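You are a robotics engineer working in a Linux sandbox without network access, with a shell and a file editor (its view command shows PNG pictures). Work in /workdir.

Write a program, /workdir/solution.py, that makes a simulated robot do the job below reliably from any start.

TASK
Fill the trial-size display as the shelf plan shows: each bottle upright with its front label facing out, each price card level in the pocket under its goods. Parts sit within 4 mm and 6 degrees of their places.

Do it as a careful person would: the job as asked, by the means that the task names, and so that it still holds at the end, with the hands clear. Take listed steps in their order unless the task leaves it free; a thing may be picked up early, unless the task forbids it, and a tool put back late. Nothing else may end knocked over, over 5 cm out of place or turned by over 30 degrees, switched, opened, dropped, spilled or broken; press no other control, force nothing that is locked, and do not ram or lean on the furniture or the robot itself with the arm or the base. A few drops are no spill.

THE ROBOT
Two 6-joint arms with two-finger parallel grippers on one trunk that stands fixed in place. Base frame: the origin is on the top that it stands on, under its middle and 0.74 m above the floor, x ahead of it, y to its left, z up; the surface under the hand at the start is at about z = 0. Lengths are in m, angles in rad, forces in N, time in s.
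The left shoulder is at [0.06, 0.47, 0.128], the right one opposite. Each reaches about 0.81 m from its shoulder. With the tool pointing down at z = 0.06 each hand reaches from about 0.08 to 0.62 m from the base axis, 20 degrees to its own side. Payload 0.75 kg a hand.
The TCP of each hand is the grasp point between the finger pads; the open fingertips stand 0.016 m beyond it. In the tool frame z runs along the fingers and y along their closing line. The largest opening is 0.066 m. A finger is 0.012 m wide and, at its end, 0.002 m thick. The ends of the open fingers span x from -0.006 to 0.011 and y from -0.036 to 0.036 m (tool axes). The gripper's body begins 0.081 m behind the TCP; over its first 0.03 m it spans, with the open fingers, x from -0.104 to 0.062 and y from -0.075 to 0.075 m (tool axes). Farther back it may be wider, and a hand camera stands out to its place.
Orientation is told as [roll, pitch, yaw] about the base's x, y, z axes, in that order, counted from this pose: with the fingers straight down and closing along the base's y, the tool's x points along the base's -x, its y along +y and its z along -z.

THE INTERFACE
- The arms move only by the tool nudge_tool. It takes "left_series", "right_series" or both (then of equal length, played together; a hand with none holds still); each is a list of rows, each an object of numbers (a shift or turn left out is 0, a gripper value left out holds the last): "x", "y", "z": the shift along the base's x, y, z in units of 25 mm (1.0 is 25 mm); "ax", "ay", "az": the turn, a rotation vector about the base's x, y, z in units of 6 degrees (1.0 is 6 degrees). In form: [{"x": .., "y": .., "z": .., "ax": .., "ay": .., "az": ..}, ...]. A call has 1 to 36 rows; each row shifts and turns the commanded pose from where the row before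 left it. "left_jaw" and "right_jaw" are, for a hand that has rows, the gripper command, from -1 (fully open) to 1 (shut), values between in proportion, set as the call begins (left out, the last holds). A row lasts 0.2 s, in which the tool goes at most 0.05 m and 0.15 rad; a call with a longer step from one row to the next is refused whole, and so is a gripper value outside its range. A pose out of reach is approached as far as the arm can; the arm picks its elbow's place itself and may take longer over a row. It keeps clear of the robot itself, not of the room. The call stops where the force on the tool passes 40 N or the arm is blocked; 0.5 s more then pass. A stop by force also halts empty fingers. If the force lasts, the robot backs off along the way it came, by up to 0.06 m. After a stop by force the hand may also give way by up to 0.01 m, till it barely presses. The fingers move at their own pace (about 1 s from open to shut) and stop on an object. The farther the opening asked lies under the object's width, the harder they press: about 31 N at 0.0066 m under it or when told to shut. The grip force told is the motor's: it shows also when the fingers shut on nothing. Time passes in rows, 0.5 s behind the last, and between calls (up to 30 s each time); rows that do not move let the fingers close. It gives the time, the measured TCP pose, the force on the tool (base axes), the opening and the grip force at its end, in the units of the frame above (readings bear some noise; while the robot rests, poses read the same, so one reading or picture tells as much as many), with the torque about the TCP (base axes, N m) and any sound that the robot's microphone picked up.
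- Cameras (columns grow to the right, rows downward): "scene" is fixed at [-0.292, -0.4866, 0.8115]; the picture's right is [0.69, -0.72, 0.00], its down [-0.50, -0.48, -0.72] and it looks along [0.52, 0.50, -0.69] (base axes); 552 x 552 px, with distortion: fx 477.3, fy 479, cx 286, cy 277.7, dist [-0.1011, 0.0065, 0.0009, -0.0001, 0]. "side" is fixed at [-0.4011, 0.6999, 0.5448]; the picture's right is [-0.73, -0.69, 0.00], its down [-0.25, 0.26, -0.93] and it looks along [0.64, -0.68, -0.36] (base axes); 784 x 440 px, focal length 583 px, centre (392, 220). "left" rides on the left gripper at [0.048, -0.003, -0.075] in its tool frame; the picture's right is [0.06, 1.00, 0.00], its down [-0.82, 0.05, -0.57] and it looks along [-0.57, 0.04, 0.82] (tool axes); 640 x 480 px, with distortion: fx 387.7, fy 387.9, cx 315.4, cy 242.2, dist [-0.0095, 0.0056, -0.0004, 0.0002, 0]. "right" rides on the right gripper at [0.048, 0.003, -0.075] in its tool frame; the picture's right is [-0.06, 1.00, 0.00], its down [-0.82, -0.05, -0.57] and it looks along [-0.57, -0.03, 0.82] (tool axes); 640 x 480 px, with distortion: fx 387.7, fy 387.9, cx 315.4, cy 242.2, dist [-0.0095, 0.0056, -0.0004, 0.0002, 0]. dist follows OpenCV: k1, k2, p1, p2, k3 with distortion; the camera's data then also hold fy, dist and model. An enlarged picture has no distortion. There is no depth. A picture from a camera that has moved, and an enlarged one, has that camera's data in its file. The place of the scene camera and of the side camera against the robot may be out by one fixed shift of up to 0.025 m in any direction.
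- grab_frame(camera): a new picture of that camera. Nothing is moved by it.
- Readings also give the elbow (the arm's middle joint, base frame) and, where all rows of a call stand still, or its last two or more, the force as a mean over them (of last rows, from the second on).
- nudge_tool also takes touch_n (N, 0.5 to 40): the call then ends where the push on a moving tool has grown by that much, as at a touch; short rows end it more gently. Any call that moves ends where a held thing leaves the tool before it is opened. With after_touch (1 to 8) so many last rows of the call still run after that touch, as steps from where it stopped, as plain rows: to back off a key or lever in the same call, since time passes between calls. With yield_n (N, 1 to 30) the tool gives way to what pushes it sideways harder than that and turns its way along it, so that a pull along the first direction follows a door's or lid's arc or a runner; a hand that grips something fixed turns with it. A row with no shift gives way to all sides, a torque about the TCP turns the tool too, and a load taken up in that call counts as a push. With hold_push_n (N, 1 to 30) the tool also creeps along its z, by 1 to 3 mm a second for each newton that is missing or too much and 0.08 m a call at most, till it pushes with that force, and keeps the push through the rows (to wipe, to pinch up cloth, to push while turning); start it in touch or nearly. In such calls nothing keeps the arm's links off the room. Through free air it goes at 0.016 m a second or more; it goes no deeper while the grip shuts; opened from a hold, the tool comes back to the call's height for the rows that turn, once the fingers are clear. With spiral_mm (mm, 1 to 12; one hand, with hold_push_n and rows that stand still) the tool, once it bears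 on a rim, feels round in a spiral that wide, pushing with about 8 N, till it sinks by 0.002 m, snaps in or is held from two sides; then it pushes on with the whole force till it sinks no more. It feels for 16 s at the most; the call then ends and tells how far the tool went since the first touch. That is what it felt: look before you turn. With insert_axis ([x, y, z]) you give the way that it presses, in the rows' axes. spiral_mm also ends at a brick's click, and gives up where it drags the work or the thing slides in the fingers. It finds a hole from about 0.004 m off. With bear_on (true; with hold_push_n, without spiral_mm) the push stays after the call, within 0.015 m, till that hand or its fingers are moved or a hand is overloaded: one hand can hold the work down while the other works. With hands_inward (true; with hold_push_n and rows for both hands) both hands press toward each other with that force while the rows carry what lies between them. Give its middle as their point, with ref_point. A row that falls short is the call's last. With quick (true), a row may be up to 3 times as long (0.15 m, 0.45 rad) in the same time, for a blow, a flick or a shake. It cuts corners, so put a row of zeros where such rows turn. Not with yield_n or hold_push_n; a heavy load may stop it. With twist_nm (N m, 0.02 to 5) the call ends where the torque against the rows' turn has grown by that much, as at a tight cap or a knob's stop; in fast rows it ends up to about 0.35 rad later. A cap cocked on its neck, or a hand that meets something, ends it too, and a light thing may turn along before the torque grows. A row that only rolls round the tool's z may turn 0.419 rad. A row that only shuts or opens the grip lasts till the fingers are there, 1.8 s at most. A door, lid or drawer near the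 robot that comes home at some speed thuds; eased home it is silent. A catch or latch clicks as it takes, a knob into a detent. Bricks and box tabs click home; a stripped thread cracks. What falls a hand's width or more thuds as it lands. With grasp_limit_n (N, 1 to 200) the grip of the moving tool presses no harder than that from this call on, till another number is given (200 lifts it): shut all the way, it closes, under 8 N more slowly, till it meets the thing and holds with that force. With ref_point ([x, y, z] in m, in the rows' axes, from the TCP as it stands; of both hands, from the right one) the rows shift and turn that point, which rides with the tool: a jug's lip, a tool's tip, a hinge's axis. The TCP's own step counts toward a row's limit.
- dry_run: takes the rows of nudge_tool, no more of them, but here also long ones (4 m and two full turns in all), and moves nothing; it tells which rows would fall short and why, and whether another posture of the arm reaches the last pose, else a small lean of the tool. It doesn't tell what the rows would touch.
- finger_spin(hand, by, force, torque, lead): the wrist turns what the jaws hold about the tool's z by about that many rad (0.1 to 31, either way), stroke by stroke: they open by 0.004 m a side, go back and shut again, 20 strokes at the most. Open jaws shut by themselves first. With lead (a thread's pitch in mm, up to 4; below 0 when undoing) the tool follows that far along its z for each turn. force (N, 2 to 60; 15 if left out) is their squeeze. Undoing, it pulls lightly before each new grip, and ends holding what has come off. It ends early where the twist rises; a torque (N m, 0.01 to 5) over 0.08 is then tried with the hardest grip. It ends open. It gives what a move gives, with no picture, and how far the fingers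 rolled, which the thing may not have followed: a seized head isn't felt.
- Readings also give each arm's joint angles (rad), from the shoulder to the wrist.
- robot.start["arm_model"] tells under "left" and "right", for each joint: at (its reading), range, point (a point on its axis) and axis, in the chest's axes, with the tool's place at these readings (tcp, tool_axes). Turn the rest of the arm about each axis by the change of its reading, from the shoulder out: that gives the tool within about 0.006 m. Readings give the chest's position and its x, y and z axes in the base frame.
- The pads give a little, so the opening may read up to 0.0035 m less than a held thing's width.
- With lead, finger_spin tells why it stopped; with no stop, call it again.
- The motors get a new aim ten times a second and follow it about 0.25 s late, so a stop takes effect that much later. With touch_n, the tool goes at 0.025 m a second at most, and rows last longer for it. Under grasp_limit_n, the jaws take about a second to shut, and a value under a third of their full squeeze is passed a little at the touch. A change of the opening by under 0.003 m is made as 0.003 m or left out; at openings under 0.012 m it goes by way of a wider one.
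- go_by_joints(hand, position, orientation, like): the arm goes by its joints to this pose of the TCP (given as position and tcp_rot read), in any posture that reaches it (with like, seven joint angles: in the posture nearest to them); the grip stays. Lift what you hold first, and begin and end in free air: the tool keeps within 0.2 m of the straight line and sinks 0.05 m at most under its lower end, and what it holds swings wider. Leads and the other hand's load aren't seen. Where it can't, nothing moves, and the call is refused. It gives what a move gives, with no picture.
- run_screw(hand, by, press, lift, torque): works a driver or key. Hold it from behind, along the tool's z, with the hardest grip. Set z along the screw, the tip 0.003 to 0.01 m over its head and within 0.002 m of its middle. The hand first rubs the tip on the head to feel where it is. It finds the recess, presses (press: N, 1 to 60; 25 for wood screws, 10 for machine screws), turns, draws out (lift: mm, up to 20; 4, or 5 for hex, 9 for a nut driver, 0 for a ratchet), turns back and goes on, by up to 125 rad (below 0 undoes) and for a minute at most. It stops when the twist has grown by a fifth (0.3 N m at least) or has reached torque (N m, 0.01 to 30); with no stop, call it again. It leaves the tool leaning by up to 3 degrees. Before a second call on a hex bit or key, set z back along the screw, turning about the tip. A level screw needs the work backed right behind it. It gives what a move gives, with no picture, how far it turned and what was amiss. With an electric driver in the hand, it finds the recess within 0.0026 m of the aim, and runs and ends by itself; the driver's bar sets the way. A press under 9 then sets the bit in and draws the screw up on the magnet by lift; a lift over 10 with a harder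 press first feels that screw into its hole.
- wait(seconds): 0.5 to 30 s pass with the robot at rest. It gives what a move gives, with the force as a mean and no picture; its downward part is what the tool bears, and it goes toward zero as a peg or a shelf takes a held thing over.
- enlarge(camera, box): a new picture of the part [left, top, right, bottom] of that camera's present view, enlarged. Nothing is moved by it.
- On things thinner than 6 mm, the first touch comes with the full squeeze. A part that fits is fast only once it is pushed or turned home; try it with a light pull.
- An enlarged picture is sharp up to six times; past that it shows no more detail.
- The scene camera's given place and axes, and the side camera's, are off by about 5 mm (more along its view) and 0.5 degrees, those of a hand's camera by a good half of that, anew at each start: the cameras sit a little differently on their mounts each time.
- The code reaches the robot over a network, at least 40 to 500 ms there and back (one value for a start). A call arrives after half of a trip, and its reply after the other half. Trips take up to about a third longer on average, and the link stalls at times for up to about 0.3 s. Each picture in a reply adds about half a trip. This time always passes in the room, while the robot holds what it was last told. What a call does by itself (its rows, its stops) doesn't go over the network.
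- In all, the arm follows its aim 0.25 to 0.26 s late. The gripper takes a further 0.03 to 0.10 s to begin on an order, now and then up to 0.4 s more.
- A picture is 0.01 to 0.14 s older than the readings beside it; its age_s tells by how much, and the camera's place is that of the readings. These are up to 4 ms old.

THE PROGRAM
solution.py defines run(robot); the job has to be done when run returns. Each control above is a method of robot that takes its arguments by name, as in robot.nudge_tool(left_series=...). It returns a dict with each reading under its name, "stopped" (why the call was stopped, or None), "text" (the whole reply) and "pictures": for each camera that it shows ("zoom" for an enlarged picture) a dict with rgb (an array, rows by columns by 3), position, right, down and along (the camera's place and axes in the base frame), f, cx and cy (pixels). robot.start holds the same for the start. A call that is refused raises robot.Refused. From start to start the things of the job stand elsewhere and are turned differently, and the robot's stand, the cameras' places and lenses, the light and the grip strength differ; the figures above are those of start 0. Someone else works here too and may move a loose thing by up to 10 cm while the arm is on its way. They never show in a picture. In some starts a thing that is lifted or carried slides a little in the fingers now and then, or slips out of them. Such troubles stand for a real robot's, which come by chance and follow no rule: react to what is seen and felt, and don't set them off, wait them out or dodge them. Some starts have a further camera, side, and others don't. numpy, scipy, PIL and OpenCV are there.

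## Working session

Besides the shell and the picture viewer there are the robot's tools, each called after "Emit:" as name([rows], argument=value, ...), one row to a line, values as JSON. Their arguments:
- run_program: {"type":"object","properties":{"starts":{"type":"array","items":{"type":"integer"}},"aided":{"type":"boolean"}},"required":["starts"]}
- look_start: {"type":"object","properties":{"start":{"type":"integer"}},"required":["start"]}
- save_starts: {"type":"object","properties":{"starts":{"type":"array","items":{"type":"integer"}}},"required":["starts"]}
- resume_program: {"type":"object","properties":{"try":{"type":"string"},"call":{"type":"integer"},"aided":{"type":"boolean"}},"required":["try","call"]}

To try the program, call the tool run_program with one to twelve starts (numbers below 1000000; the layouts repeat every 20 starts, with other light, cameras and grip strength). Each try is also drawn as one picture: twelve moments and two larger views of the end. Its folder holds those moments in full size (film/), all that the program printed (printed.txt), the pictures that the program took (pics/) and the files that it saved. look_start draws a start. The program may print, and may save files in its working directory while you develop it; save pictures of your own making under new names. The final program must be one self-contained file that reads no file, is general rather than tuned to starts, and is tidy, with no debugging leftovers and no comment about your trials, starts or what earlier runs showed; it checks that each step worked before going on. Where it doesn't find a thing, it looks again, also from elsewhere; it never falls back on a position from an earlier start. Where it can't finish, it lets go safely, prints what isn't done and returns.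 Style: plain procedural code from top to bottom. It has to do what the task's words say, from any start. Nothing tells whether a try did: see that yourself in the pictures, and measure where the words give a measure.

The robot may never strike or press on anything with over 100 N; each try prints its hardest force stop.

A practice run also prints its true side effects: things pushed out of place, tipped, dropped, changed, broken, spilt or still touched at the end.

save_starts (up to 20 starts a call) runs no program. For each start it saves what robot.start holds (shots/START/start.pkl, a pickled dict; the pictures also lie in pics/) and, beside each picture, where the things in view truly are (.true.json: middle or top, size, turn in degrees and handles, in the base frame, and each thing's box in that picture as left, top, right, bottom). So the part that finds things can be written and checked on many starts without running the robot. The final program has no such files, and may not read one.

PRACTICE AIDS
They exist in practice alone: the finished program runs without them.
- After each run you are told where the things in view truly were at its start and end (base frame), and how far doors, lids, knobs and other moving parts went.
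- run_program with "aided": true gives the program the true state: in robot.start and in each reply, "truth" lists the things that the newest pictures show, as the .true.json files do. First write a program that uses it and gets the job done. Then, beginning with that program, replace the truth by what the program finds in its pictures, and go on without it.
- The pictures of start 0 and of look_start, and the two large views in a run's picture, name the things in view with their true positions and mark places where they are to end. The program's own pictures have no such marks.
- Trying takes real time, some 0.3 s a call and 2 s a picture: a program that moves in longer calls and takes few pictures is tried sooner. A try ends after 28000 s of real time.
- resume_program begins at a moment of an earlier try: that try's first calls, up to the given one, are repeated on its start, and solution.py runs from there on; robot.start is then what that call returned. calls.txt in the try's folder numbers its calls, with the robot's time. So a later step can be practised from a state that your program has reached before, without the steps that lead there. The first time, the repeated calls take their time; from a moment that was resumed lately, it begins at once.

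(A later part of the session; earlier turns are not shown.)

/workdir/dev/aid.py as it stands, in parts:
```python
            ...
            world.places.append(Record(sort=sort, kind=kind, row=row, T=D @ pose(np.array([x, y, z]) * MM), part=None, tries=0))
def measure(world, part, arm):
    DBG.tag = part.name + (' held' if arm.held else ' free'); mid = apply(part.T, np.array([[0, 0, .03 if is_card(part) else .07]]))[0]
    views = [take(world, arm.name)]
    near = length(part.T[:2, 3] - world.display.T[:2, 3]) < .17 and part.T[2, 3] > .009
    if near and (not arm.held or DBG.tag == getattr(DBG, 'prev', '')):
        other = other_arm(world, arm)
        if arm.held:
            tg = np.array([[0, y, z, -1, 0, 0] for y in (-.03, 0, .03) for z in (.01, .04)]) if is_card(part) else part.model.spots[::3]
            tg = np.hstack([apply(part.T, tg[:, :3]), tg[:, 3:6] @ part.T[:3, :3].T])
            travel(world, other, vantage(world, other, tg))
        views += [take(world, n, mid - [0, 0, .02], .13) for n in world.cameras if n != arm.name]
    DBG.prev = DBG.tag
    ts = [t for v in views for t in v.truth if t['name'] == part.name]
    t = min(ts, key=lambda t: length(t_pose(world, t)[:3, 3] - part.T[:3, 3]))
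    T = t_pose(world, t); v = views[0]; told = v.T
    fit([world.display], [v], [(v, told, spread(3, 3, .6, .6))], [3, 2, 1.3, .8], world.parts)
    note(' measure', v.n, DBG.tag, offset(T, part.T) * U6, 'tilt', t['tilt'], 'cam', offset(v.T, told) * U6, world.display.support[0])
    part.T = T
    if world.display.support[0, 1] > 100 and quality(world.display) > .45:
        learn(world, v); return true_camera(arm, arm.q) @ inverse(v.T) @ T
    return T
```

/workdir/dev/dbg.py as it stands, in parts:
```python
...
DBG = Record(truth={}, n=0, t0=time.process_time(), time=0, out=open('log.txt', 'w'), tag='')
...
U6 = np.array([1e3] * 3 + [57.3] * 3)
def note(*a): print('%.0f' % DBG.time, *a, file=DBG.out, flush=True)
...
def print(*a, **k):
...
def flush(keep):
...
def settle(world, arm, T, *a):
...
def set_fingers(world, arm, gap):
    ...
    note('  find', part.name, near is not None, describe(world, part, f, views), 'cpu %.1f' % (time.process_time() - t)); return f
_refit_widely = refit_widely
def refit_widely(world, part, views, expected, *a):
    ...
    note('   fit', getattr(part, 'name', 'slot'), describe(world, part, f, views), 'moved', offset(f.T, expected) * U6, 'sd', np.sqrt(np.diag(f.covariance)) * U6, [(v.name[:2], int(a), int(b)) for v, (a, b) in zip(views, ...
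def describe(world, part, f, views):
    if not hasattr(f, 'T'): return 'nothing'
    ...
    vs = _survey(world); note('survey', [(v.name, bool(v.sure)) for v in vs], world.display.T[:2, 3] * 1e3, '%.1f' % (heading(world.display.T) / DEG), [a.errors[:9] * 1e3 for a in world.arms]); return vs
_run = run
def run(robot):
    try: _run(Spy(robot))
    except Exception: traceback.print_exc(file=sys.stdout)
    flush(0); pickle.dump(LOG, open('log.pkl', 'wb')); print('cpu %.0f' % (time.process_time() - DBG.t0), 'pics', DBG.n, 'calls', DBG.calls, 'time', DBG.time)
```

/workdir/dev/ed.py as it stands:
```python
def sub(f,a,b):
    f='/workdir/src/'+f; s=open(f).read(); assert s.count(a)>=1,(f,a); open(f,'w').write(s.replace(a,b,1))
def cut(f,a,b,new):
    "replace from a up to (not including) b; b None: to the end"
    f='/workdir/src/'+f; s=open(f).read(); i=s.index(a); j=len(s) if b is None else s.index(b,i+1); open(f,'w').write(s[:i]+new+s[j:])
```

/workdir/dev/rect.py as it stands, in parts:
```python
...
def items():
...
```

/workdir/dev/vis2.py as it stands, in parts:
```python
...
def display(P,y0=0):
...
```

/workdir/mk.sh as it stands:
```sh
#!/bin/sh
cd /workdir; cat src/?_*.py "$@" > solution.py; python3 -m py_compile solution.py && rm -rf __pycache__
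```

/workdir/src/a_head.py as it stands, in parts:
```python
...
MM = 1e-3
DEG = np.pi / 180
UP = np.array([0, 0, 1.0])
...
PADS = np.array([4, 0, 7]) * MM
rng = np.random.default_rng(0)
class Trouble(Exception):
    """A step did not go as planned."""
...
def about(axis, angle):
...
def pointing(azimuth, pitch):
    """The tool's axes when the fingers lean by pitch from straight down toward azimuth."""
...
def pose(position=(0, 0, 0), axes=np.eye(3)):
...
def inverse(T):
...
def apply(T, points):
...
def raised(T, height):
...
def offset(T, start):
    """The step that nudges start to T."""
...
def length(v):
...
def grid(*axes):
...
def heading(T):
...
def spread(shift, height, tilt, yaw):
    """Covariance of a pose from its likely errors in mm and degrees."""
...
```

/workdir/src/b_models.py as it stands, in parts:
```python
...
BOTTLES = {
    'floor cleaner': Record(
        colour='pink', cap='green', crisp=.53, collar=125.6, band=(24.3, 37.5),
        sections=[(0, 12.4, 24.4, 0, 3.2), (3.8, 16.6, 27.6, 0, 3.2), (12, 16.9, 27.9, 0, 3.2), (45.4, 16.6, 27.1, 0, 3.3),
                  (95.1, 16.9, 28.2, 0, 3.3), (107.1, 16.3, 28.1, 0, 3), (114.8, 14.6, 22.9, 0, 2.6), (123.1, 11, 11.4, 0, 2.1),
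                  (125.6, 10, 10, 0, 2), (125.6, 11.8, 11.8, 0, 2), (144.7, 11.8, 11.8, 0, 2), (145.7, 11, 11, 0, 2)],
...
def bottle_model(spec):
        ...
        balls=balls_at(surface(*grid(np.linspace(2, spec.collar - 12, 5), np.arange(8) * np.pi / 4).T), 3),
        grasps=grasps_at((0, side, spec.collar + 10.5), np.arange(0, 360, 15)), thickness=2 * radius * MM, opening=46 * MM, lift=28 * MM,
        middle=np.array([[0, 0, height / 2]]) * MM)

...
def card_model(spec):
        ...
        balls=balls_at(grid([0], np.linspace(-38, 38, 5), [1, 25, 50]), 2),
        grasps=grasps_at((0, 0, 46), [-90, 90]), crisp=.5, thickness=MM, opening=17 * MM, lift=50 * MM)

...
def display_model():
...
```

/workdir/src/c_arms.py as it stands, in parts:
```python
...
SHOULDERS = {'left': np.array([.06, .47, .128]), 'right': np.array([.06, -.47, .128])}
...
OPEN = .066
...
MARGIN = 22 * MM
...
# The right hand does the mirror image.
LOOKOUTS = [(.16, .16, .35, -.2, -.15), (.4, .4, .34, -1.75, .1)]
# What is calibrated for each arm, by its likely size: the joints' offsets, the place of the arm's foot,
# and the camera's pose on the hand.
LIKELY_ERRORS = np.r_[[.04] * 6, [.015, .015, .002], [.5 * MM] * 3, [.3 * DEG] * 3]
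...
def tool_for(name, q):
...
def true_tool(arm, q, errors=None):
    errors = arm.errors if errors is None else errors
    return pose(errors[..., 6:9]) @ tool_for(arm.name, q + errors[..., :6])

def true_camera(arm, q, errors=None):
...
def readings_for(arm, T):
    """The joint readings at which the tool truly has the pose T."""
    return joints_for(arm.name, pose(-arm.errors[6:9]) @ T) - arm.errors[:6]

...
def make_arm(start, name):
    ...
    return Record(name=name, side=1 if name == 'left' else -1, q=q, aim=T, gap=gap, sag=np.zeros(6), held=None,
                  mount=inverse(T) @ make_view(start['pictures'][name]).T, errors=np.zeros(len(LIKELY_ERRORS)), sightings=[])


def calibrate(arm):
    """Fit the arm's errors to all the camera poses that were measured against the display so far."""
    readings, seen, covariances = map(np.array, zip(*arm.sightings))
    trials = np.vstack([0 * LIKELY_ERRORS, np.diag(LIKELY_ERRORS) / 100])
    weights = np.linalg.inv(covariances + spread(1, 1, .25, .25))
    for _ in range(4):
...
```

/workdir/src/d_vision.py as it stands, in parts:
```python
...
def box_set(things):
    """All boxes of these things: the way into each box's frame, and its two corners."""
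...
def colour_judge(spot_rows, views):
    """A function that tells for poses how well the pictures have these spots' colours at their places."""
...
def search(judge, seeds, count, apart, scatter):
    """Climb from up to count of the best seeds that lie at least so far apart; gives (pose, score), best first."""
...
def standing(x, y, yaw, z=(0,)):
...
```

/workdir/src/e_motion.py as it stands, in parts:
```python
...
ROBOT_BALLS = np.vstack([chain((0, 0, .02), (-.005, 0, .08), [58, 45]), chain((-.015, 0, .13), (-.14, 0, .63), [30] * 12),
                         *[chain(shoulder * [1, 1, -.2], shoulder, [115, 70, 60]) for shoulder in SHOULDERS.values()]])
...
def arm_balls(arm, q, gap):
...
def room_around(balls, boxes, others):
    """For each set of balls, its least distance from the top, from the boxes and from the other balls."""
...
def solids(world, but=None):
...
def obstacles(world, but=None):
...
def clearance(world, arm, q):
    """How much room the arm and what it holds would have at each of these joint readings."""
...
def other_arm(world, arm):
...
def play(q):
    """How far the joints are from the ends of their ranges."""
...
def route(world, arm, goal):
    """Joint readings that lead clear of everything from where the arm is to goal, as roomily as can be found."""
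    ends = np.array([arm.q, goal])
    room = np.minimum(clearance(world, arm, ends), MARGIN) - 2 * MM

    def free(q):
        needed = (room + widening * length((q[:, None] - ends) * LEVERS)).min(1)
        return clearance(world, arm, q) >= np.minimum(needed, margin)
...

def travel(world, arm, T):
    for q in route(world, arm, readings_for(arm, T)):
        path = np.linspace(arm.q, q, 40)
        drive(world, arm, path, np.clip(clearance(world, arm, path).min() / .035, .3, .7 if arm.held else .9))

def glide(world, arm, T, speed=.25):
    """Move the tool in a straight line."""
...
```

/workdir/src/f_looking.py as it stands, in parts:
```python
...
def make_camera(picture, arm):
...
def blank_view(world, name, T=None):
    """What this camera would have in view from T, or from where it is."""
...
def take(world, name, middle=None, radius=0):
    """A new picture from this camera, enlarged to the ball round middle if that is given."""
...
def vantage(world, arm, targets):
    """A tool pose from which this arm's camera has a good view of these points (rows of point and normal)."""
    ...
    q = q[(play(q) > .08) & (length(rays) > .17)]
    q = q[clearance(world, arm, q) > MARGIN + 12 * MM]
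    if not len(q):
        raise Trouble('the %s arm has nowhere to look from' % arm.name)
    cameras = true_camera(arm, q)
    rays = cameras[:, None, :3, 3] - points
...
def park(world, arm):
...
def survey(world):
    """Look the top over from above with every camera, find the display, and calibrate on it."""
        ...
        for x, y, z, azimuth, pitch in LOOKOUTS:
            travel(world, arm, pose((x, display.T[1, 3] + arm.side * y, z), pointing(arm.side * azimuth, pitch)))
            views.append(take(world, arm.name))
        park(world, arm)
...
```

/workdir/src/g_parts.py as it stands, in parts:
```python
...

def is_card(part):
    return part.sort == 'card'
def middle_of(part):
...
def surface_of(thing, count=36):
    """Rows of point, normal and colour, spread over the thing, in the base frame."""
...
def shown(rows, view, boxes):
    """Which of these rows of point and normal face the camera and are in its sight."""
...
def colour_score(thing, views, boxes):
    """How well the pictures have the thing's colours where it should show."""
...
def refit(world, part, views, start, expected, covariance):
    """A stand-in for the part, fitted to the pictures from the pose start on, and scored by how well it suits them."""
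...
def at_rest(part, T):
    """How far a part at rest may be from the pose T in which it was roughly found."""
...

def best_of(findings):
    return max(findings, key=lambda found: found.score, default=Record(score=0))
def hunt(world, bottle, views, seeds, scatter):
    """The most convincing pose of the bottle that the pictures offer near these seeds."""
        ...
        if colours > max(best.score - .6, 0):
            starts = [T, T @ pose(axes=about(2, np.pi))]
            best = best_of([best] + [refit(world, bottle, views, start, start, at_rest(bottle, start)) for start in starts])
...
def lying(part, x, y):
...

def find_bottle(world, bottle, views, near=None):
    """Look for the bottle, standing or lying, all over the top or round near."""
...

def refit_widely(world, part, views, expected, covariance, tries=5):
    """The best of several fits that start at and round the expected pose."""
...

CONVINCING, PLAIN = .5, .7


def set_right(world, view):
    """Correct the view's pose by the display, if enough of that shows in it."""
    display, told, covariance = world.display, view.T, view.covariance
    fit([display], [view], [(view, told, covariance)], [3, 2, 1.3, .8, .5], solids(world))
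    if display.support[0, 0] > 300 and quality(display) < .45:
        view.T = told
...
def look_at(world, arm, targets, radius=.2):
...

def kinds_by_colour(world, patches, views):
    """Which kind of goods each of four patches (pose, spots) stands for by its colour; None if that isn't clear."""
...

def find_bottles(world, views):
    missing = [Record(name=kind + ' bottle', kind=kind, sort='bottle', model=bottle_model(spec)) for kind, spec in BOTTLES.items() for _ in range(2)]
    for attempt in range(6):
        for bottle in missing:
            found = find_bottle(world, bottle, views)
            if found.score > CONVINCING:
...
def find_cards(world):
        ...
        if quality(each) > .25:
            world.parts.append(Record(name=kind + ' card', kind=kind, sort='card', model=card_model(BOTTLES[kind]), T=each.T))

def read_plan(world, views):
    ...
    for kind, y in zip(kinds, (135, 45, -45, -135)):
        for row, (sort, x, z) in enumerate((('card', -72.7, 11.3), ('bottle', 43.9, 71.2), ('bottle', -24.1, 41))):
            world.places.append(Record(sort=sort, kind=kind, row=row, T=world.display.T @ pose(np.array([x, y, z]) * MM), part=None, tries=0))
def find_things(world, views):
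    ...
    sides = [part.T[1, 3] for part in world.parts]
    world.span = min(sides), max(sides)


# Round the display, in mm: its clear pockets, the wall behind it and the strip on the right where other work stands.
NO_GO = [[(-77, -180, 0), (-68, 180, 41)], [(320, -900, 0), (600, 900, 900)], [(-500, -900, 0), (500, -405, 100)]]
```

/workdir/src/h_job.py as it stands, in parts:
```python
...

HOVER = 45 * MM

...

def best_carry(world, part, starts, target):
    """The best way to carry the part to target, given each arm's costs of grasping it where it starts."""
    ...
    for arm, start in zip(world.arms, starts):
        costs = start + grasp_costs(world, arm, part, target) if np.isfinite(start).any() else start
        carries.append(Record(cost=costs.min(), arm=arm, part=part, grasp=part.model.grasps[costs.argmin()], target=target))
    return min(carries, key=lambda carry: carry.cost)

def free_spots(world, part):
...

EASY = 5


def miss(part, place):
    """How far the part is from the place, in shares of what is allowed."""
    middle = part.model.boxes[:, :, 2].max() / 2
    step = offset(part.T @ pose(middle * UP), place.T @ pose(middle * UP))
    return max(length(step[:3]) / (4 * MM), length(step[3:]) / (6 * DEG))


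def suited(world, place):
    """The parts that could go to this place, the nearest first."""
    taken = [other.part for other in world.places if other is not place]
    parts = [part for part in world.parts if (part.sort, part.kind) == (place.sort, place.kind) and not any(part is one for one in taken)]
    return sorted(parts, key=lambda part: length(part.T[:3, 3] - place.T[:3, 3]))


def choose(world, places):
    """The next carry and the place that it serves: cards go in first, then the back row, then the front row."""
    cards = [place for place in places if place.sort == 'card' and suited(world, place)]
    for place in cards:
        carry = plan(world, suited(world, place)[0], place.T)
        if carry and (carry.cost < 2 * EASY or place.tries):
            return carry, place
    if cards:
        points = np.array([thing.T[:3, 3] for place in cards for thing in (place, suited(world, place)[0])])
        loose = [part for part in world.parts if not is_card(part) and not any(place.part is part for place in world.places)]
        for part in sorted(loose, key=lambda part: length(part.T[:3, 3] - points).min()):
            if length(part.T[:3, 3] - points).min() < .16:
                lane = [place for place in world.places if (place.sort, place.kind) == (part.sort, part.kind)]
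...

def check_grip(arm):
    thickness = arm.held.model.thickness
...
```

```bash
cd /workdir/dev && cat > /tmp/e1.py <<'E'
from ed import *
sub('c_arms.py',"LOOKOUTS = [(.16, .16, .35, -.2, -.15), (.4, .4, .34, -1.75, .1)]\n","LOOKOUTS = [(.16, .16, .35, -.2, -.15), (.4, .4, .34, -1.75, .1)]\nINNERMOST = .16\n")
sub('f_looking.py',"""            travel(world, arm, pose((x, display.T[1, 3] + arm.side * y, z), pointing(arm.side * azimuth, pitch)))
""","""            y = max(y + arm.side * display.T[1, 3], INNERMOST)
            travel(world, arm, pose((x, arm.side * y, z), pointing(arm.side * azimuth, pitch)))
""")
sub('c_arms.py',"    return pose(errors[..., 6:9]) @ tool_for(arm.name, q + errors[..., :6])","    return arm.fix @ pose(errors[..., 6:9]) @ tool_for(arm.name, q + errors[..., :6])")
sub('c_arms.py',"pose(-arm.errors[6:9]) @ T)","inverse(arm.fix @ pose(arm.errors[6:9])) @ T)")
sub('c_arms.py',"errors=np.zeros(len(LIKELY_ERRORS)), sightings=[])","errors=np.zeros(len(LIKELY_ERRORS)), fix=pose(), sightings=[])")
sub('c_arms.py',"""    readings, seen, covariances = map(np.array, zip(*arm.sightings))
""","""    readings, seen, covariances = map(np.array, zip(*arm.sightings))
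    arm.fix = pose()
""")
sub('c_arms.py',"""def calibrate(arm):""","""def take_bearings(arm, view):
    \"\"\"Correct the arm's model, until it travels on, so that its camera is where this view was found to be.\"\"\"
    arm.fix = view.T @ inverse(true_camera(arm, view.q)) @ arm.fix


def calibrate(arm):""")
sub('e_motion.py',"""def travel(world, arm, T):
    for q in route(world, arm, readings_for(arm, T)):
""","""def travel(world, arm, T):
    arm.fix = pose()
    for q in route(world, arm, readings_for(arm, T)):
""")
sub('e_motion.py',"""    room = np.minimum(clearance(world, arm, ends), MARGIN) - 2 * MM
""","""    room = np.minimum(clearance(world, arm, ends), MARGIN) - 2 * MM
    if room[1] < -8 * MM or play(goal) < -.1:
        raise Trouble('the %s arm cannot get there' % arm.name)
""")
sub('f_looking.py',"""    q = q[clearance(world, arm, q) > MARGIN + 12 * MM]
""","""    q = q[clearance(world, arm, q) > MARGIN + 12 * MM]
    other = other_arm(world, arm)
    q = q[room_around(arm_balls(arm, q, arm.gap), box_set([]), arm_balls(other, other.q, other.gap)) > 55 * MM]
""")
E
python3 /tmp/e1.py; cat k3.py k4.py
```

```text
from lib import *
y0=-.02; ims=[]
for ns in ((11,12,13,14),(62,63,64,65),(66,67,68,69),(72,73,74,75),(76,77,78,79),(82,83,84,85),(86,87,88,89),(15,16,17,18)):
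    V=load('009_start1',ns); views=list(V.values()); name=views[0].tag[:-5]; kind=kind_of(name)
    world=Record(display=Record(model=D,T=views[0].display),parts=[],cameras={n:Record(arm=None) for n in ('left','right','scene','side')}); world.fixtures=[world.display]
    for v in views: set_right(world,v)
    T=[t for t in (true_of(v,name,y0) for v in views) if t is not None][0]
    for trial in range(3):
        p=Record(kind=kind,sort='card',model=card_model(BOTTLES[kind]),T=nudged(T,rng.normal(size=6)*[.001,.003,.003,.03,.01,.01]))
        vs=refit(world,p,views,spread(4,4,4,4))
        print(views[0].tag,offset(p.T,T)*([1e3]*3+[57.3]*3),np.sqrt(np.diag(p.covariance))*([1e3]*3+[57.3]*3),'q %.2f col %.2f'%(quality(p),p.colours),p.support.round().tolist())
    for v in vs:
        if len(edges_in_sight(p,v,solids(world)))>30: ims.append(cv2.resize(draw(v,[p],solids(world),k=3,box=True),(300,300)))
sheet(ims,6,280)
from lib import *
y0=-.02; ims=[]
for ns in ((100,),(102,103,104,105),(106,107,108,109),(180,),(182,183,184,185),(125,126,127,128),(92,93,94,95),(161,162,163,164)):
    V=load('009_start1',ns); views=list(V.values()); name=views[0].tag[:-5]; kind=kind_of(name)
    world=Record(display=Record(model=D,T=views[0].display),parts=[],cameras={n:Record(arm=None) for n in ('left','right','scene','side')}); world.fixtures=[world.display]
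    world.parts=[Record(model=bottle_model(BOTTLES[k]) if s=='bottle' else card_model(BOTTLES[k]),T=T,kind=k,sort=s) for s,k,T in views[0].parts]
    tool=true_tool(views[0].arms[views[0].name],views[0].q)
    p=min([p for p in world.parts if p.kind==kind and p.sort=='bottle'],key=lambda p:length(p.T[:2,3]-tool[:2,3]))
    for v in views: set_right(world,v)
    T=[t for t in (true_of(v,name,y0,p.T[:3,3]) for v in views[::-1]) if t is not None][0]
    f=refit(world,p,views,T,T,spread(4,4,4,4))
    print(views[0].tag,offset(f.T@pose(p.model.middle[0]),T@pose(p.model.middle[0]))*([1e3]*3+[57.3]*3),np.sqrt(np.diag(f.covariance))*([1e3]*3+[57.3]*3),'q %.2f col %.2f'%(quality(f),f.colours),f.support.round().tolist())
    for v in f.views:
        if len(edges_in_sight(f,v,solids(world,p)))>60: ims.append(cv2.resize(draw(v,[f],solids(world,p),k=3,box=True),(300,300)))
sheet(ims,6,280)Traceback (most recent call last):
  File "/tmp/e1.py", line 1, in <module>
    from ed import *
ModuleNotFoundError: No module named 'ed'
```

```bash
cd /workdir/dev && PYTHONPATH=. python3 /tmp/e1.py && cat > /tmp/e2.py <<'E'
from ed import *
sub('b_models.py',"thickness=2 * radius * MM, opening=46 * MM, lift=28 * MM,\n        middle=","thickness=2 * radius * MM,\n        opening=46 * MM, lift=28 * MM, poise=6 * MM, dip=-2.5 * MM, middle=")
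sub('b_models.py',"opening=17 * MM, lift=50 * MM)","opening=17 * MM, lift=50 * MM, poise=35 * MM, dip=23 * MM)")
sub('g_parts.py',"CONVINCING, PLAIN = .5, .7\n\n\n","")
sub('g_parts.py',"def is_card(part):","""CONVINCING, PLAIN = .5, .7
# Round the display, in mm: its clear pockets, the wall behind it and the strip on the right where other work stands.
NO_GO = [[(-77, -180, 0), (-68, 180, 41)], [(320, -900, 0), (600, 900, 900)], [(-500, -900, 0), (500, -405, 100)]]
# A lane's three places, in the order in which they are filled: sort, x and z in mm.
ROWS = [('card', -72.7, 11.3), ('bottle', 43.9, 71.2), ('bottle', -24.1, 41)]


def is_card(part):""")
cut('g_parts.py',"\n\n# Round the display, in mm: its clear pockets, the wall behind it and the strip on the right where other work stands.\nNO_GO = [[(-77, -180, 0), (-68, 180, 41)], [(320, -900, 0), (600, 900, 900)], [(-500, -900, 0), (500, -405, 100)]]\n" if False else "    world.span = min(sides), max(sides)\n",None,"    world.span = min(sides), max(sides)\n")
sub('g_parts.py',"enumerate((('card', -72.7, 11.3), ('bottle', 43.9, 71.2), ('bottle', -24.1, 41)))","enumerate(ROWS)")
sub('g_parts.py',"starts = [T, T @ pose(axes=about(2, np.pi))]","starts = [T, turned_round(T)]")
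sub('g_parts.py',"def best_of(findings):","""def turned_round(T):
    return T @ pose(axes=about(2, np.pi))


def best_of(findings):""")
cut('g_parts.py',"def find_bottle(","def refit_widely",'''def on_steps(world, poses):
    """These poses, raised where they are over a step of the display."""
    x, y, _ = apply(inverse(world.display.T), poses[:, :3, 3]).T
    return raised(poses, sum(z * MM * (abs(x - middle * MM) < 34 * MM) for _, middle, z in ROWS[1:]) * (abs(y) < .18))


def find_bottle(world, bottle, views, near=None):
    """Look for the bottle, standing or lying, all over the top or round near."""
    low, high = ((.03, -.56), (.63, .6)) if near is None else (near[:2] - .14, near[:2] + .14)
    x, y = [np.arange(a, b, .012) for a, b in zip(low, high)]
    found = hunt(world, bottle, views, on_steps(world, standing(x, y, np.arange(0, 180, 30) * DEG)), spread(7, 0, 0, 12))
    if found.score < PLAIN:
        found = best_of([found, hunt(world, bottle, views, lying(bottle, x[::2], y[::2]), spread(10, 0, 0, 8))])
    return found


def find_card(world, card, views):
    """Look for a card that stands, perhaps askew, in the rail or in a pocket."""
    y, z, roll = grid(np.arange(-.2, .2, .006), np.arange(0, .031, .006), np.arange(-30, 31, 7.5) * DEG).T
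    shifts = pose(np.c_[0 * y, y, z], about(0, roll))
    seeds = np.vstack([world.rail.T @ pose(4 * MM * UP) @ shifts, world.display.T @ pose(np.array([ROWS[0][1], 0, ROWS[0][2]]) * MM) @ shifts])
    scatter = np.diag(np.square([MM, 3 * MM, 3 * MM, 4 * DEG, DEG, 0]))
    offers = search(colour_judge(np.vstack([card.model.spots, card.model.patch]), views), seeds, 4, .03, scatter)
    found = [refit_widely(world, card, views, T, spread(3, 3, 4, 1.5), 3) for T, _ in offers]
    return best_of([each for each in found if colour_score(Record(T=each.T, model=Record(spots=card.model.patch)), each.views, box_set([])) > .2])


''')
sub('g_parts.py',"def kinds_by_colour(",'''def pictures_of(world, part, arm):
    """A wide picture from this arm's camera, and enlarged ones from all others that have the part in sight."""
    rows, boxes = surface_of(part), box_set(solids(world, part))
    names = [name for name in world.cameras if name != arm.name and shown(rows, blank_view(world, name), boxes).sum() > 2]
    return [set_right(world, view) for view in [take(world, arm.name)] + [take(world, name, middle_of(part), .13) for name in names]]


def locate(world, part, views):
    """The best finding of a part at rest: where it was last seen, or else near there."""
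    found = refit_widely(world, part, views, part.T, at_rest(part, part.T), 3)
    if found.front < -.2:
        found = best_of([found, refit_widely(world, part, views, turned_round(part.T), at_rest(part, part.T), 3)])
    if found.score < PLAIN:
        rival = find_card(world, part, views) if is_card(part) else find_bottle(world, part, views, part.T[:3, 3])
        found = rival if rival.score > found.score + .05 else found
    return found


def examine(world, part, views):
    """Look at the part, from close by if need be, until it is plain where it is and which way it faces."""
    for arm in 2 * sorted(world.arms, key=lambda arm: -arm.side * part.T[1, 3]):
        found = locate(world, part, views) if views else best_of([])
        if found.score > CONVINCING:
            part.T = found.T
        if found.score > PLAIN and (is_card(part) or found.front > .4):
            break
        views = views + [look_at(world, arm, surface_of(part), .16)]
    return found.score > CONVINCING


def kinds_by_colour(''')
sub('g_parts.py',"""    find_bottles(world, views)
    find_cards(world)
""","""    find_bottles(world, views)
    for bottle in world.parts:
        examine(world, bottle, views)
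    find_cards(world)
""")
sub('g_parts.py',"sort='bottle', model=bottle_model(spec)) for","sort='bottle', model=bottle_model(spec), failures=0)\n               for")
sub('g_parts.py',"model=card_model(BOTTLES[kind]), T=each.T))","model=card_model(BOTTLES[kind]), T=each.T, failures=0))")

cut('h_job.py',"HOVER = 45 * MM","def best_carry",'''EASY = 5


def hover(tool):
    """The pose from which the hand goes down to this one, and to which it backs off."""
    return raised(tool, 30 * MM) @ pose(-25 * MM * UP)


def tool_costs(world, arm, part, tools):
    """How awkward it is for the arm to have its fingers round the part at each of these tool poses; inf where it cannot."""
    q = readings_for(arm, tools)
    spare = np.min([play(readings_for(arm, poses)) for poses in (tools, hover(tools), raised(tools, part.model.lift))], 0)
    possible = (spare > 0) & (abs(tools[:, 2, 1]) < .15) & (tools[:, 2, 2] < -.45)
    costs = np.full(len(tools), np.inf)
    if possible.any():
        balls = arm_balls(arm, q[possible], part.model.opening)
        balls[:, 10:, 3] += 6 * MM
        balls[:, :4, 3] -= 4 * MM
        room = room_around(balls, obstacles(world, part), ROBOT_BALLS)
        pitch = np.arctan2(-tools[possible, 2, 0], -tools[possible, 2, 2])
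        costs[possible] = np.where(room > 3 * MM, .008 / room, np.inf) + .12 / (spare[possible] + .06) + ((pitch - .05) / .45) ** 2
    return costs


def grasp_costs(world, arm, part, T):
    return tool_costs(world, arm, part, T @ part.model.grasps)


''')
sub('h_job.py',"EASY = 5\n\n\ndef miss","def miss")
sub('h_job.py',"""if np.isfinite(start).any() else start
""","""if np.isfinite(start).any() else start
        costs = costs + min(part.failures, 3) * rng.random(len(costs))
""")
cut('h_job.py',"def check_grip",None,'''def measure(world, part, arm):
    """Find the part, which is at rest, from where the arm's hand is now."""
    found = locate(world, part, pictures_of(world, part, arm))
    if found.score < CONVINCING:
        raise Trouble('the %s is not to be seen where it was' % part.name)
    part.T = found.T
    take_bearings(arm, found.views[0])


def holds(arm):
    return abs(arm.gap - arm.held.model.thickness) < 5 * MM


def measure_held(world, carry):
    """Find how the part sits in the fingers, and where it is."""
    arm, part = carry.arm, carry.part
    if not holds(arm):
        raise Trouble('the %s is not in the fingers' % part.name)
    views = pictures_of(world, part, arm)
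    take_bearings(arm, views[0])
    tool = true_tool(arm, arm.q)
    axes = np.kron(np.eye(2), tool[:3, :3])
    play_in_hand = np.diag(np.square([3 * MM, .7 * MM, 3 * MM, .7 * DEG, 5 * DEG, .7 * DEG])) if is_card(part) else spread(4, 4, 4, 5)
    expected, covariance = tool @ inverse(carry.grasp), axes @ play_in_hand @ axes.T + views[0].covariance
    found = refit(world, part, views, tool @ arm.grip, expected, covariance)
    if found.score < PLAIN:
        swings = tool @ pose(PADS, about(1, np.arange(-63, 64, 4.5) * DEG)) @ pose(-PADS) @ inverse(carry.grasp)
        found = best_of([found] + [refit(world, part, views, T, T, covariance) for T in swings])
    if found.score < CONVINCING:
        raise Trouble('the %s is not to be seen in the fingers' % part.name)
    take_bearings(arm, found.views[0])
    part.T, arm.grip = found.T, inverse(true_tool(arm, arm.q)) @ found.T


def pick(world, carry):
    arm, part, planned = carry.arm, carry.part, carry.part.T
    park(world, other_arm(world, arm))
    set_fingers(world, arm, OPEN)
    travel(world, arm, hover(planned @ carry.grasp))
    settle(world, arm, hover(planned @ carry.grasp), 3 * MM)
    measure(world, part, arm)
    tool, step = part.T @ carry.grasp, offset(part.T, planned)
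    if length(step[:3]) > 12 * MM or length(step[3:]) > 12 * DEG:
        raise Trouble('the %s is not where it was' % part.name)
    set_fingers(world, arm, part.model.opening)
    settle(world, arm, raised(tool, 25 * MM), 2 * MM)
    settle(world, arm, raised(tool, 3 * MM), 2 * MM)
    settle(world, arm, tool)
    set_fingers(world, arm, 0)
    arm.held, arm.grip, carry.origin = part, inverse(carry.grasp), part.T
    if not holds(arm):
        raise Trouble('the fingers did not close on the %s' % part.name)
    glide(world, arm, raised(tool, part.model.lift))
    measure_held(world, carry)


def put(world, carry, target):
    arm, part, model, helper = carry.arm, carry.part, carry.part.model, other_arm(world, carry.arm)
    exact = is_card(part) or target[2, 3] > .02

    def tool_at(height):
        return raised(target, height) @ inverse(arm.grip)

    park(world, helper)
    travel(world, arm, tool_at(model.lift))
    settle(world, arm, tool_at(model.lift), 3 * MM)
    if exact:
        travel(world, helper, vantage(world, helper, surface_of(Record(T=raised(target, model.poise), model=model))))
    measure_held(world, carry)
    for attempt in range(6):
        settle(world, arm, tool_at(model.poise))
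        if exact:
            measure_held(world, carry)
            settle(world, arm, tool_at(model.poise))
        glide(world, arm, tool_at(model.dip), .1)
        measure_held(world, carry)
        step = offset(part.T, raised(target, max(model.dip, 0)))
        if length(step[:2]) < (1.5 + .25 * attempt if exact else 8) * MM and step[2] < 2.5 * MM and length(step[3:]) < 3.5 * DEG:
            break
        glide(world, arm, raised(true_tool(arm, arm.q), model.poise - model.dip))
    else:
        raise Trouble('the %s does not go where it should' % part.name)
    if is_card(part):
        glide(world, arm, tool_at(8 * MM), .1)
        glide(world, arm, tool_at(-2 * MM), .1)
    part.T = target if is_card(part) else pose(np.r_[part.T[:2, 3], target[2, 3]], about(2, heading(part.T)))
    let_go(world, arm)
    measure(world, part, arm)


def let_go(world, arm):
    part, arm.held = arm.held, None
    set_fingers(world, arm, part.model.opening)
    tool = true_tool(arm, arm.q)
    glide(world, arm, raised(tool, 25 * MM))
    glide(world, arm, hover(tool))
    set_fingers(world, arm, OPEN)


def refuge(world, carry):
    """Where the held part can best be set down as it is gripped."""
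    part = carry.part
    spots = world.rail.T @ pose(part.model.boxes[0, 0] * 0 + world.rail.model.slots) if is_card(part) else free_spots(world, part)[:300]
    spots = np.vstack([spots, carry.origin[None]])
    if is_card(part):
        others = np.array([other.T[:3, 3] for other in world.parts if other is not part])
        spots = spots[length(spots[:, None, :3, 3] - others).min(1) > .05]
    costs = tool_costs(world, carry.arm, part, spots @ inverse(carry.arm.grip)) + 10 * length(spots[:, :3, 3] - part.T[:3, 3])
    return spots[costs.argmin()]


def recover(world, carry):
    """After a mishap, get the hand empty and clear, and find out where the part is."""
    arm, part = carry.arm, carry.part
    part.failures += 1
    for _ in range(3):
        if arm.held and holds(arm):
            try:
                glide(world, arm, raised(true_tool(arm, arm.q), 20 * MM))
                put(world, carry, refuge(world, carry))
            except Trouble as trouble:
                print(trouble)
    if arm.held:
        let_go(world, arm)
    for each in (other_arm(world, arm), arm):
        park(world, each)
    examine(world, part, [set_right(world, take(world, name)) for name in world.cameras])


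def assign(world):
    for place in world.places:
        place.part = None
        place.part = next((part for part in suited(world, place) if miss(part, place) < 5), None)


def fill(world):
    while True:
        assign(world)
        places = [place for place in world.places
                  if place.tries < 8 and not (place.part and miss(place.part, place) < .55 + .05 * place.tries)]
        if not places:
            break
        carry, place = choose(world, places)
        place.tries += 1
        if carry:
            try:
                pick(world, carry)
                put(world, carry, carry.target)
            except Trouble as trouble:
                print(trouble)
                recover(world, carry)


def run(robot):
    start = robot.start
    world = Record(robot=robot, arms=[make_arm(start, name) for name in SHOULDERS], parts=[], places=[],
                   display=Record(model=display_model(), T=pose()), fixtures=[],
                   no_go=[Record(T=pose(), model=Record(boxes=np.array([[(.1, -1, 0), (1, 1, .2)]])))])
    arms = {arm.name: arm for arm in world.arms}
    world.cameras = {name: make_camera(picture, arms.get(name)) for name, picture in start['pictures'].items()}
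    views = survey(world)
    find_things(world, views)
    fill(world)
    for arm in world.arms:
        park(world, arm)
''')
E
PYTHONPATH=. python3 /tmp/e2.py && tail -20 ../src/g_parts.py
```

```text
    if not kinds:
        raise Trouble('the shelf plan cannot be read')
    for kind, y in zip(kinds, (135, 45, -45, -135)):
        for row, (sort, x, z) in enumerate(ROWS):
            world.places.append(Record(sort=sort, kind=kind, row=row, T=world.display.T @ pose(np.array([x, y, z]) * MM), part=None, tries=0))


def find_things(world, views):
    world.board = find_fixture(board_model(), views, np.arange(.3, .65, .015), spread(10, 0, 0, 3))
    world.rail = find_fixture(rail_model(), views, np.arange(.05, .5, .008), spread(8, 0, 0, 1.5))
    fit([world.rail], views, [(world.rail, world.rail.T, spread(15, .5, .1, 2))], (8, 5, 3, 2, 1.3), [world.display])
    world.fixtures = [world.display, world.board, world.rail]
    world.no_go = [Record(T=world.display.T, model=Record(boxes=np.array(NO_GO) * MM))]
    find_bottles(world, views)
    for bottle in world.parts:
        examine(world, bottle, views)
    find_cards(world)
    read_plan(world, views)
    sides = [part.T[1, 3] for part in world.parts]
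    world.span = min(sides), max(sides)
```

```bash
cd /workdir/dev && python3 - <<'E'
s=open('dbg.py').read()
a=s.index("_refit_widely = refit_widely"); b=s.index("def describe")
s=s[:a]+'''def tell(what, world, part, f, views, expected):
    if not hasattr(f, 'T'): return note(what, 'nothing')
    note(what, getattr(part, 'name', 'slot'), describe(world, part, f, views), 'moved', offset(f.T, expected) * U6, 'sd', np.sqrt(np.diag(f.covariance)) * U6, ' '.join('%s%d/%d' % (v.name[:2], b, a) for v, (a, b) in zip(views, f.support)))
_refit = refit
def refit(world, part, views, *a):
    f = _refit(world, part, views, *a); DBG.fits = getattr(DBG, 'fits', [])[-40:] + [(f, views)]; return f
_locate = locate
def locate(world, part, views):
    f = _locate(world, part, views); tell('   locate', world, part, f, views, part.T); return f
_measure_held = measure_held
def measure_held(world, carry):
    DBG.fits = []; T = carry.part.T; DBG.tag = carry.part.name + ' held'
    try: _measure_held(world, carry)
    finally:
        DBG.tag = ''
        if DBG.fits: f, views = max(DBG.fits, key=lambda e: e[0].score); tell('   held%d' % len(DBG.fits), world, carry.part, f, views, T); note('      to go', offset(f.T, carry.target) * U6)
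'''+s[b:]
s=s.replace("""    flush(0); pickle""","""    try: final(DBG.world)
    except Exception: traceback.print_exc(file=sys.stdout)
    flush(0); pickle""")
s=s.replace("_run = run\n",'''def final(world):
    ts = {(t['name'], tuple(t['centre'])): t for n in world.cameras for t in take(world, n).truth if 'trial' in t['name']}.values()
    for p in world.places:
        t = min([t for t in ts if p.kind in t['name'] and p.sort in t['name']], key=lambda t: abs(t['centre'][0] - (.2808, .3973, .3293)[p.row]), default=None)
        y = (inverse(world.display.T) @ p.T)[1, 3]
        note('FINAL', p.kind, p.row, 'tries', p.tries, 'miss %.2f' % (miss(p.part, p) if p.part else 99), t and (np.array(t['centre'])[:2] - [(.2808, .3973, .3293)[p.row], y + DBG.y0]) * 1e3, t and (t['centre'][2], t['yaw'] + 90, t['tilt']))
_run = run
''')
open('dbg.py','w').write(s)
E
cd .. && ./mk.sh dev/dbg.py && python3 -m pyflakes solution.py 2>&1 | head
```

```text
python3.13: No module named pyflakes
```

Emit:
run_program(starts=[1,5], aided=true)

```text
start 1: the program ran to its end; ended at 3809 s after 1840 calls; force stops 3, the hardest at 42 N; side effects: none; picture: runs/013_start1/film.png
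truly, at the start (base frame, m): trial floor cleaner bottle middle [0.192, -0.292, 0.073], turned -101.0 degrees; trial floor cleaner bottle middle [0.394, 0.211, 0.073], turned 22.0 degrees; trial floor cleaner price card middle [0.202, -0.066, 0.031], turned -90.0 degrees; trial disinfectant bottle middle [0.108, 0.243, 0.066], turned 17.0 degrees; trial disinfectant bottle middle [0.472, -0.315, 0.066], turned -165.0 degrees; trial disinfectant price card middle [0.202, 0.118, 0.031], turned -90.0 degrees; trial toilet cleaner bottle middle [0.36, -0.278, 0.075], turned -111.0 degrees; trial toilet cleaner bottle middle [0.294, 0.242, 0.075], turned -68.0 degrees; trial toilet cleaner price card middle [0.202, -0.158, 0.031], turned -90.0 degrees; trial bathroom cleaner bottle middle [0.298, -0.293, 0.073], turned 87.0 degrees; trial bathroom cleaner bottle middle [0.551, 0.26, 0.073], turned -99.0 degrees; trial bathroom cleaner price card middle [0.202, 0.026, 0.031], turned -90.0 degrees; lavender tester bottle middle [0.3, -0.455, 0.046], turned -78.0 degrees; sandal tester bottle middle [0.22, -0.455, 0.046], turned -82.0 degrees; lime tester bottle middle [0.38, -0.455, 0.046], turned -110.0 degrees; orange spray cap middle [0.295, -0.53, 0.013], turned -90.0 degrees
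truly, at the end (base frame, m): trial floor cleaner bottle middle [0.328, 0.115, 0.115], turned -90.0 degrees; trial floor cleaner bottle middle [0.399, 0.114, 0.145], turned -91.0 degrees; trial floor cleaner price card middle [0.28, 0.115, 0.038], turned -90.0 degrees; trial disinfectant bottle middle [0.398, 0.023, 0.138], turned -91.0 degrees; trial disinfectant bottle middle [0.33, 0.025, 0.108], turned -92.0 degrees; trial disinfectant price card middle [0.28, 0.026, 0.038], turned -90.0 degrees; trial toilet cleaner bottle middle [0.397, -0.064, 0.147], turned -90.0 degrees; trial toilet cleaner bottle middle [0.331, -0.066, 0.117], turned -91.0 degrees; trial toilet cleaner price card middle [0.235, -0.152, 0.003], turned -91.0 degrees; trial bathroom cleaner bottle middle [0.397, -0.153, 0.145], turned -89.0 degrees; trial bathroom cleaner bottle middle [0.33, -0.154, 0.115], turned -89.0 degrees; trial bathroom cleaner price card middle [0.28, -0.156, 0.038], turned -90.0 degrees; sandal tester bottle middle [0.22, -0.455, 0.046], turned -82.0 degrees; green spray cap middle [0.235, -0.53, 0.013], turned -90.0 degrees; lavender tester bottle middle [0.3, -0.455, 0.046], turned -78.0 degrees; orange spray cap middle [0.295, -0.53, 0.013], turned -90.0 degrees
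the toilet cleaner card is not to be seen in the fingers
the right arm stopped: stopped in row 8 (right hand): the force on the tool passed its limit at 42 N (the readings are from after the stop); the commanded pose is now the measured one
the right arm stopped: stopped in row 7 (right hand): the force on the tool passed its limit at 42 N (the readings are from after the stop); the commanded pose is now the measured one
the right arm stopped: stopped in row 7 (right hand): the force on the tool passed its limit at 42 N (the readings are from after the stop); the commanded pose is now the measured one
the toilet cleaner card is not to be seen where it was
the toilet cleaner card is not to be seen where it was
the toilet cleaner card is not to be seen where it was
the toilet cleaner card is not to be seen where it was
the toilet cleaner card is not to be seen where it was
the toilet cleaner card is not to be seen where it was
the toilet cleaner card is not to be seen where it was
the bathroom cleaner card is not to be seen in the fingers
no free way for the left arm
no free way for the left arm
no free way for the left arm
no free way for the left arm
the right arm stopped: stopped in row 9 (right hand): the held thing left the tool; the commanded pose is now the measured one
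cpu 260 pics 652 calls 1840 time 3807.0

start 5: the program ran to its end; ended at 3921 s after 1661 calls; force stops 0; side effects: none; picture: runs/013_start5/film.png
truly, at the start (base frame, m): trial floor cleaner bottle middle [0.266, -0.212, 0.073], turned -68.0 degrees; trial floor cleaner bottle middle [0.382, 0.424, 0.073], turned -113.0 degrees; trial floor cleaner price card middle [0.202, 0.084, 0.031], turned -90.0 degrees; trial disinfectant bottle middle [0.224, 0.352, 0.023], turned 18.0 degrees; trial disinfectant bottle middle [0.481, -0.186, 0.066], turned 179.0 degrees; trial disinfectant price card middle [0.202, 0.268, 0.031], turned -90.0 degrees; trial toilet cleaner bottle middle [0.391, -0.091, 0.075], turned -109.0 degrees; trial toilet cleaner bottle middle [0.285, 0.387, 0.075], turned -91.0 degrees; trial toilet cleaner price card middle [0.202, -0.008, 0.031], turned -90.0 degrees; trial bathroom cleaner bottle middle [0.322, -0.11, 0.073], turned -6.0 degrees; trial bathroom cleaner bottle middle [0.471, 0.42, 0.073], turned -14.0 degrees; trial bathroom cleaner price card middle [0.202, 0.176, 0.031], turned -90.0 degrees; shelf plan middle [0.571, 0.137, 0.133], turned -80.0 degrees; lime tester bottle middle [0.38, -0.305, 0.046], turned -110.0 degrees; lavender tester bottle middle [0.3, -0.305, 0.046], turned -78.0 degrees; sandal tester bottle middle [0.22, -0.305, 0.046], turned -82.0 degrees
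truly, at the end (base frame, m): trial floor cleaner bottle middle [0.33, 0.264, 0.115], turned -90.0 degrees; trial floor cleaner bottle middle [0.399, 0.265, 0.145], turned -90.0 degrees; trial floor cleaner price card middle [0.202, 0.084, 0.031], turned -90.0 degrees; trial disinfectant bottle middle [0.224, 0.352, 0.023], turned 18.0 degrees; trial disinfectant bottle middle [0.398, 0.175, 0.138], turned -90.0 degrees; trial disinfectant price card middle [0.281, 0.175, 0.038], turned -90.0 degrees; trial toilet cleaner bottle middle [0.331, 0.085, 0.117], turned -90.0 degrees; trial toilet cleaner bottle middle [0.398, 0.085, 0.147], turned -91.0 degrees; trial toilet cleaner price card middle [0.281, 0.084, 0.038], turned -90.0 degrees; trial bathroom cleaner bottle middle [0.399, -0.005, 0.145], turned -91.0 degrees; trial bathroom cleaner bottle middle [0.457, 0.412, 0.073], turned -135.0 degrees; trial bathroom cleaner price card middle [0.168, 0.173, 0.003], turned -90.0 degrees; tester card middle [0.201, -0.56, 0.033], turned -90.0 degrees; green spray cap middle [0.235, -0.38, 0.013], turned -90.0 degrees; sandal tester bottle middle [0.22, -0.305, 0.046], turned -82.0 degrees; orange spray cap middle [0.295, -0.38, 0.013], turned -90.0 degrees
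the bathroom cleaner card is not to be seen in the fingers
the bathroom cleaner card is not to be seen where it was
the bathroom cleaner card is not to be seen where it was
the bathroom cleaner card is not to be seen where it was
the bathroom cleaner card is not to be seen where it was
the bathroom cleaner card is not to be seen where it was
the bathroom cleaner card is not to be seen where it was
the bathroom cleaner card is not to be seen where it was
the bathroom cleaner card is not to be seen where it was
the floor cleaner card is not to be seen where it was
the floor cleaner card is not to be seen where it was
the floor cleaner card is not to be seen where it was
the floor cleaner card is not to be seen where it was
the floor cleaner card is not to be seen where it was
the floor cleaner card is not to be seen where it was
the floor cleaner card is not to be seen where it was
the floor cleaner card is not to be seen where it was
the left arm stopped: stopped in row 9 (left hand): the held thing left the tool; the commanded pose is now the measured one
no free way for the right arm
no free way for the left arm
no free way for the left arm
no free way for the left arm
no free way for the left arm
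no free way for the left arm
no free way for the left arm
no free way for the left arm
no free way for the left arm
cpu 425 pics 627 calls 1661 time 3920.0
```

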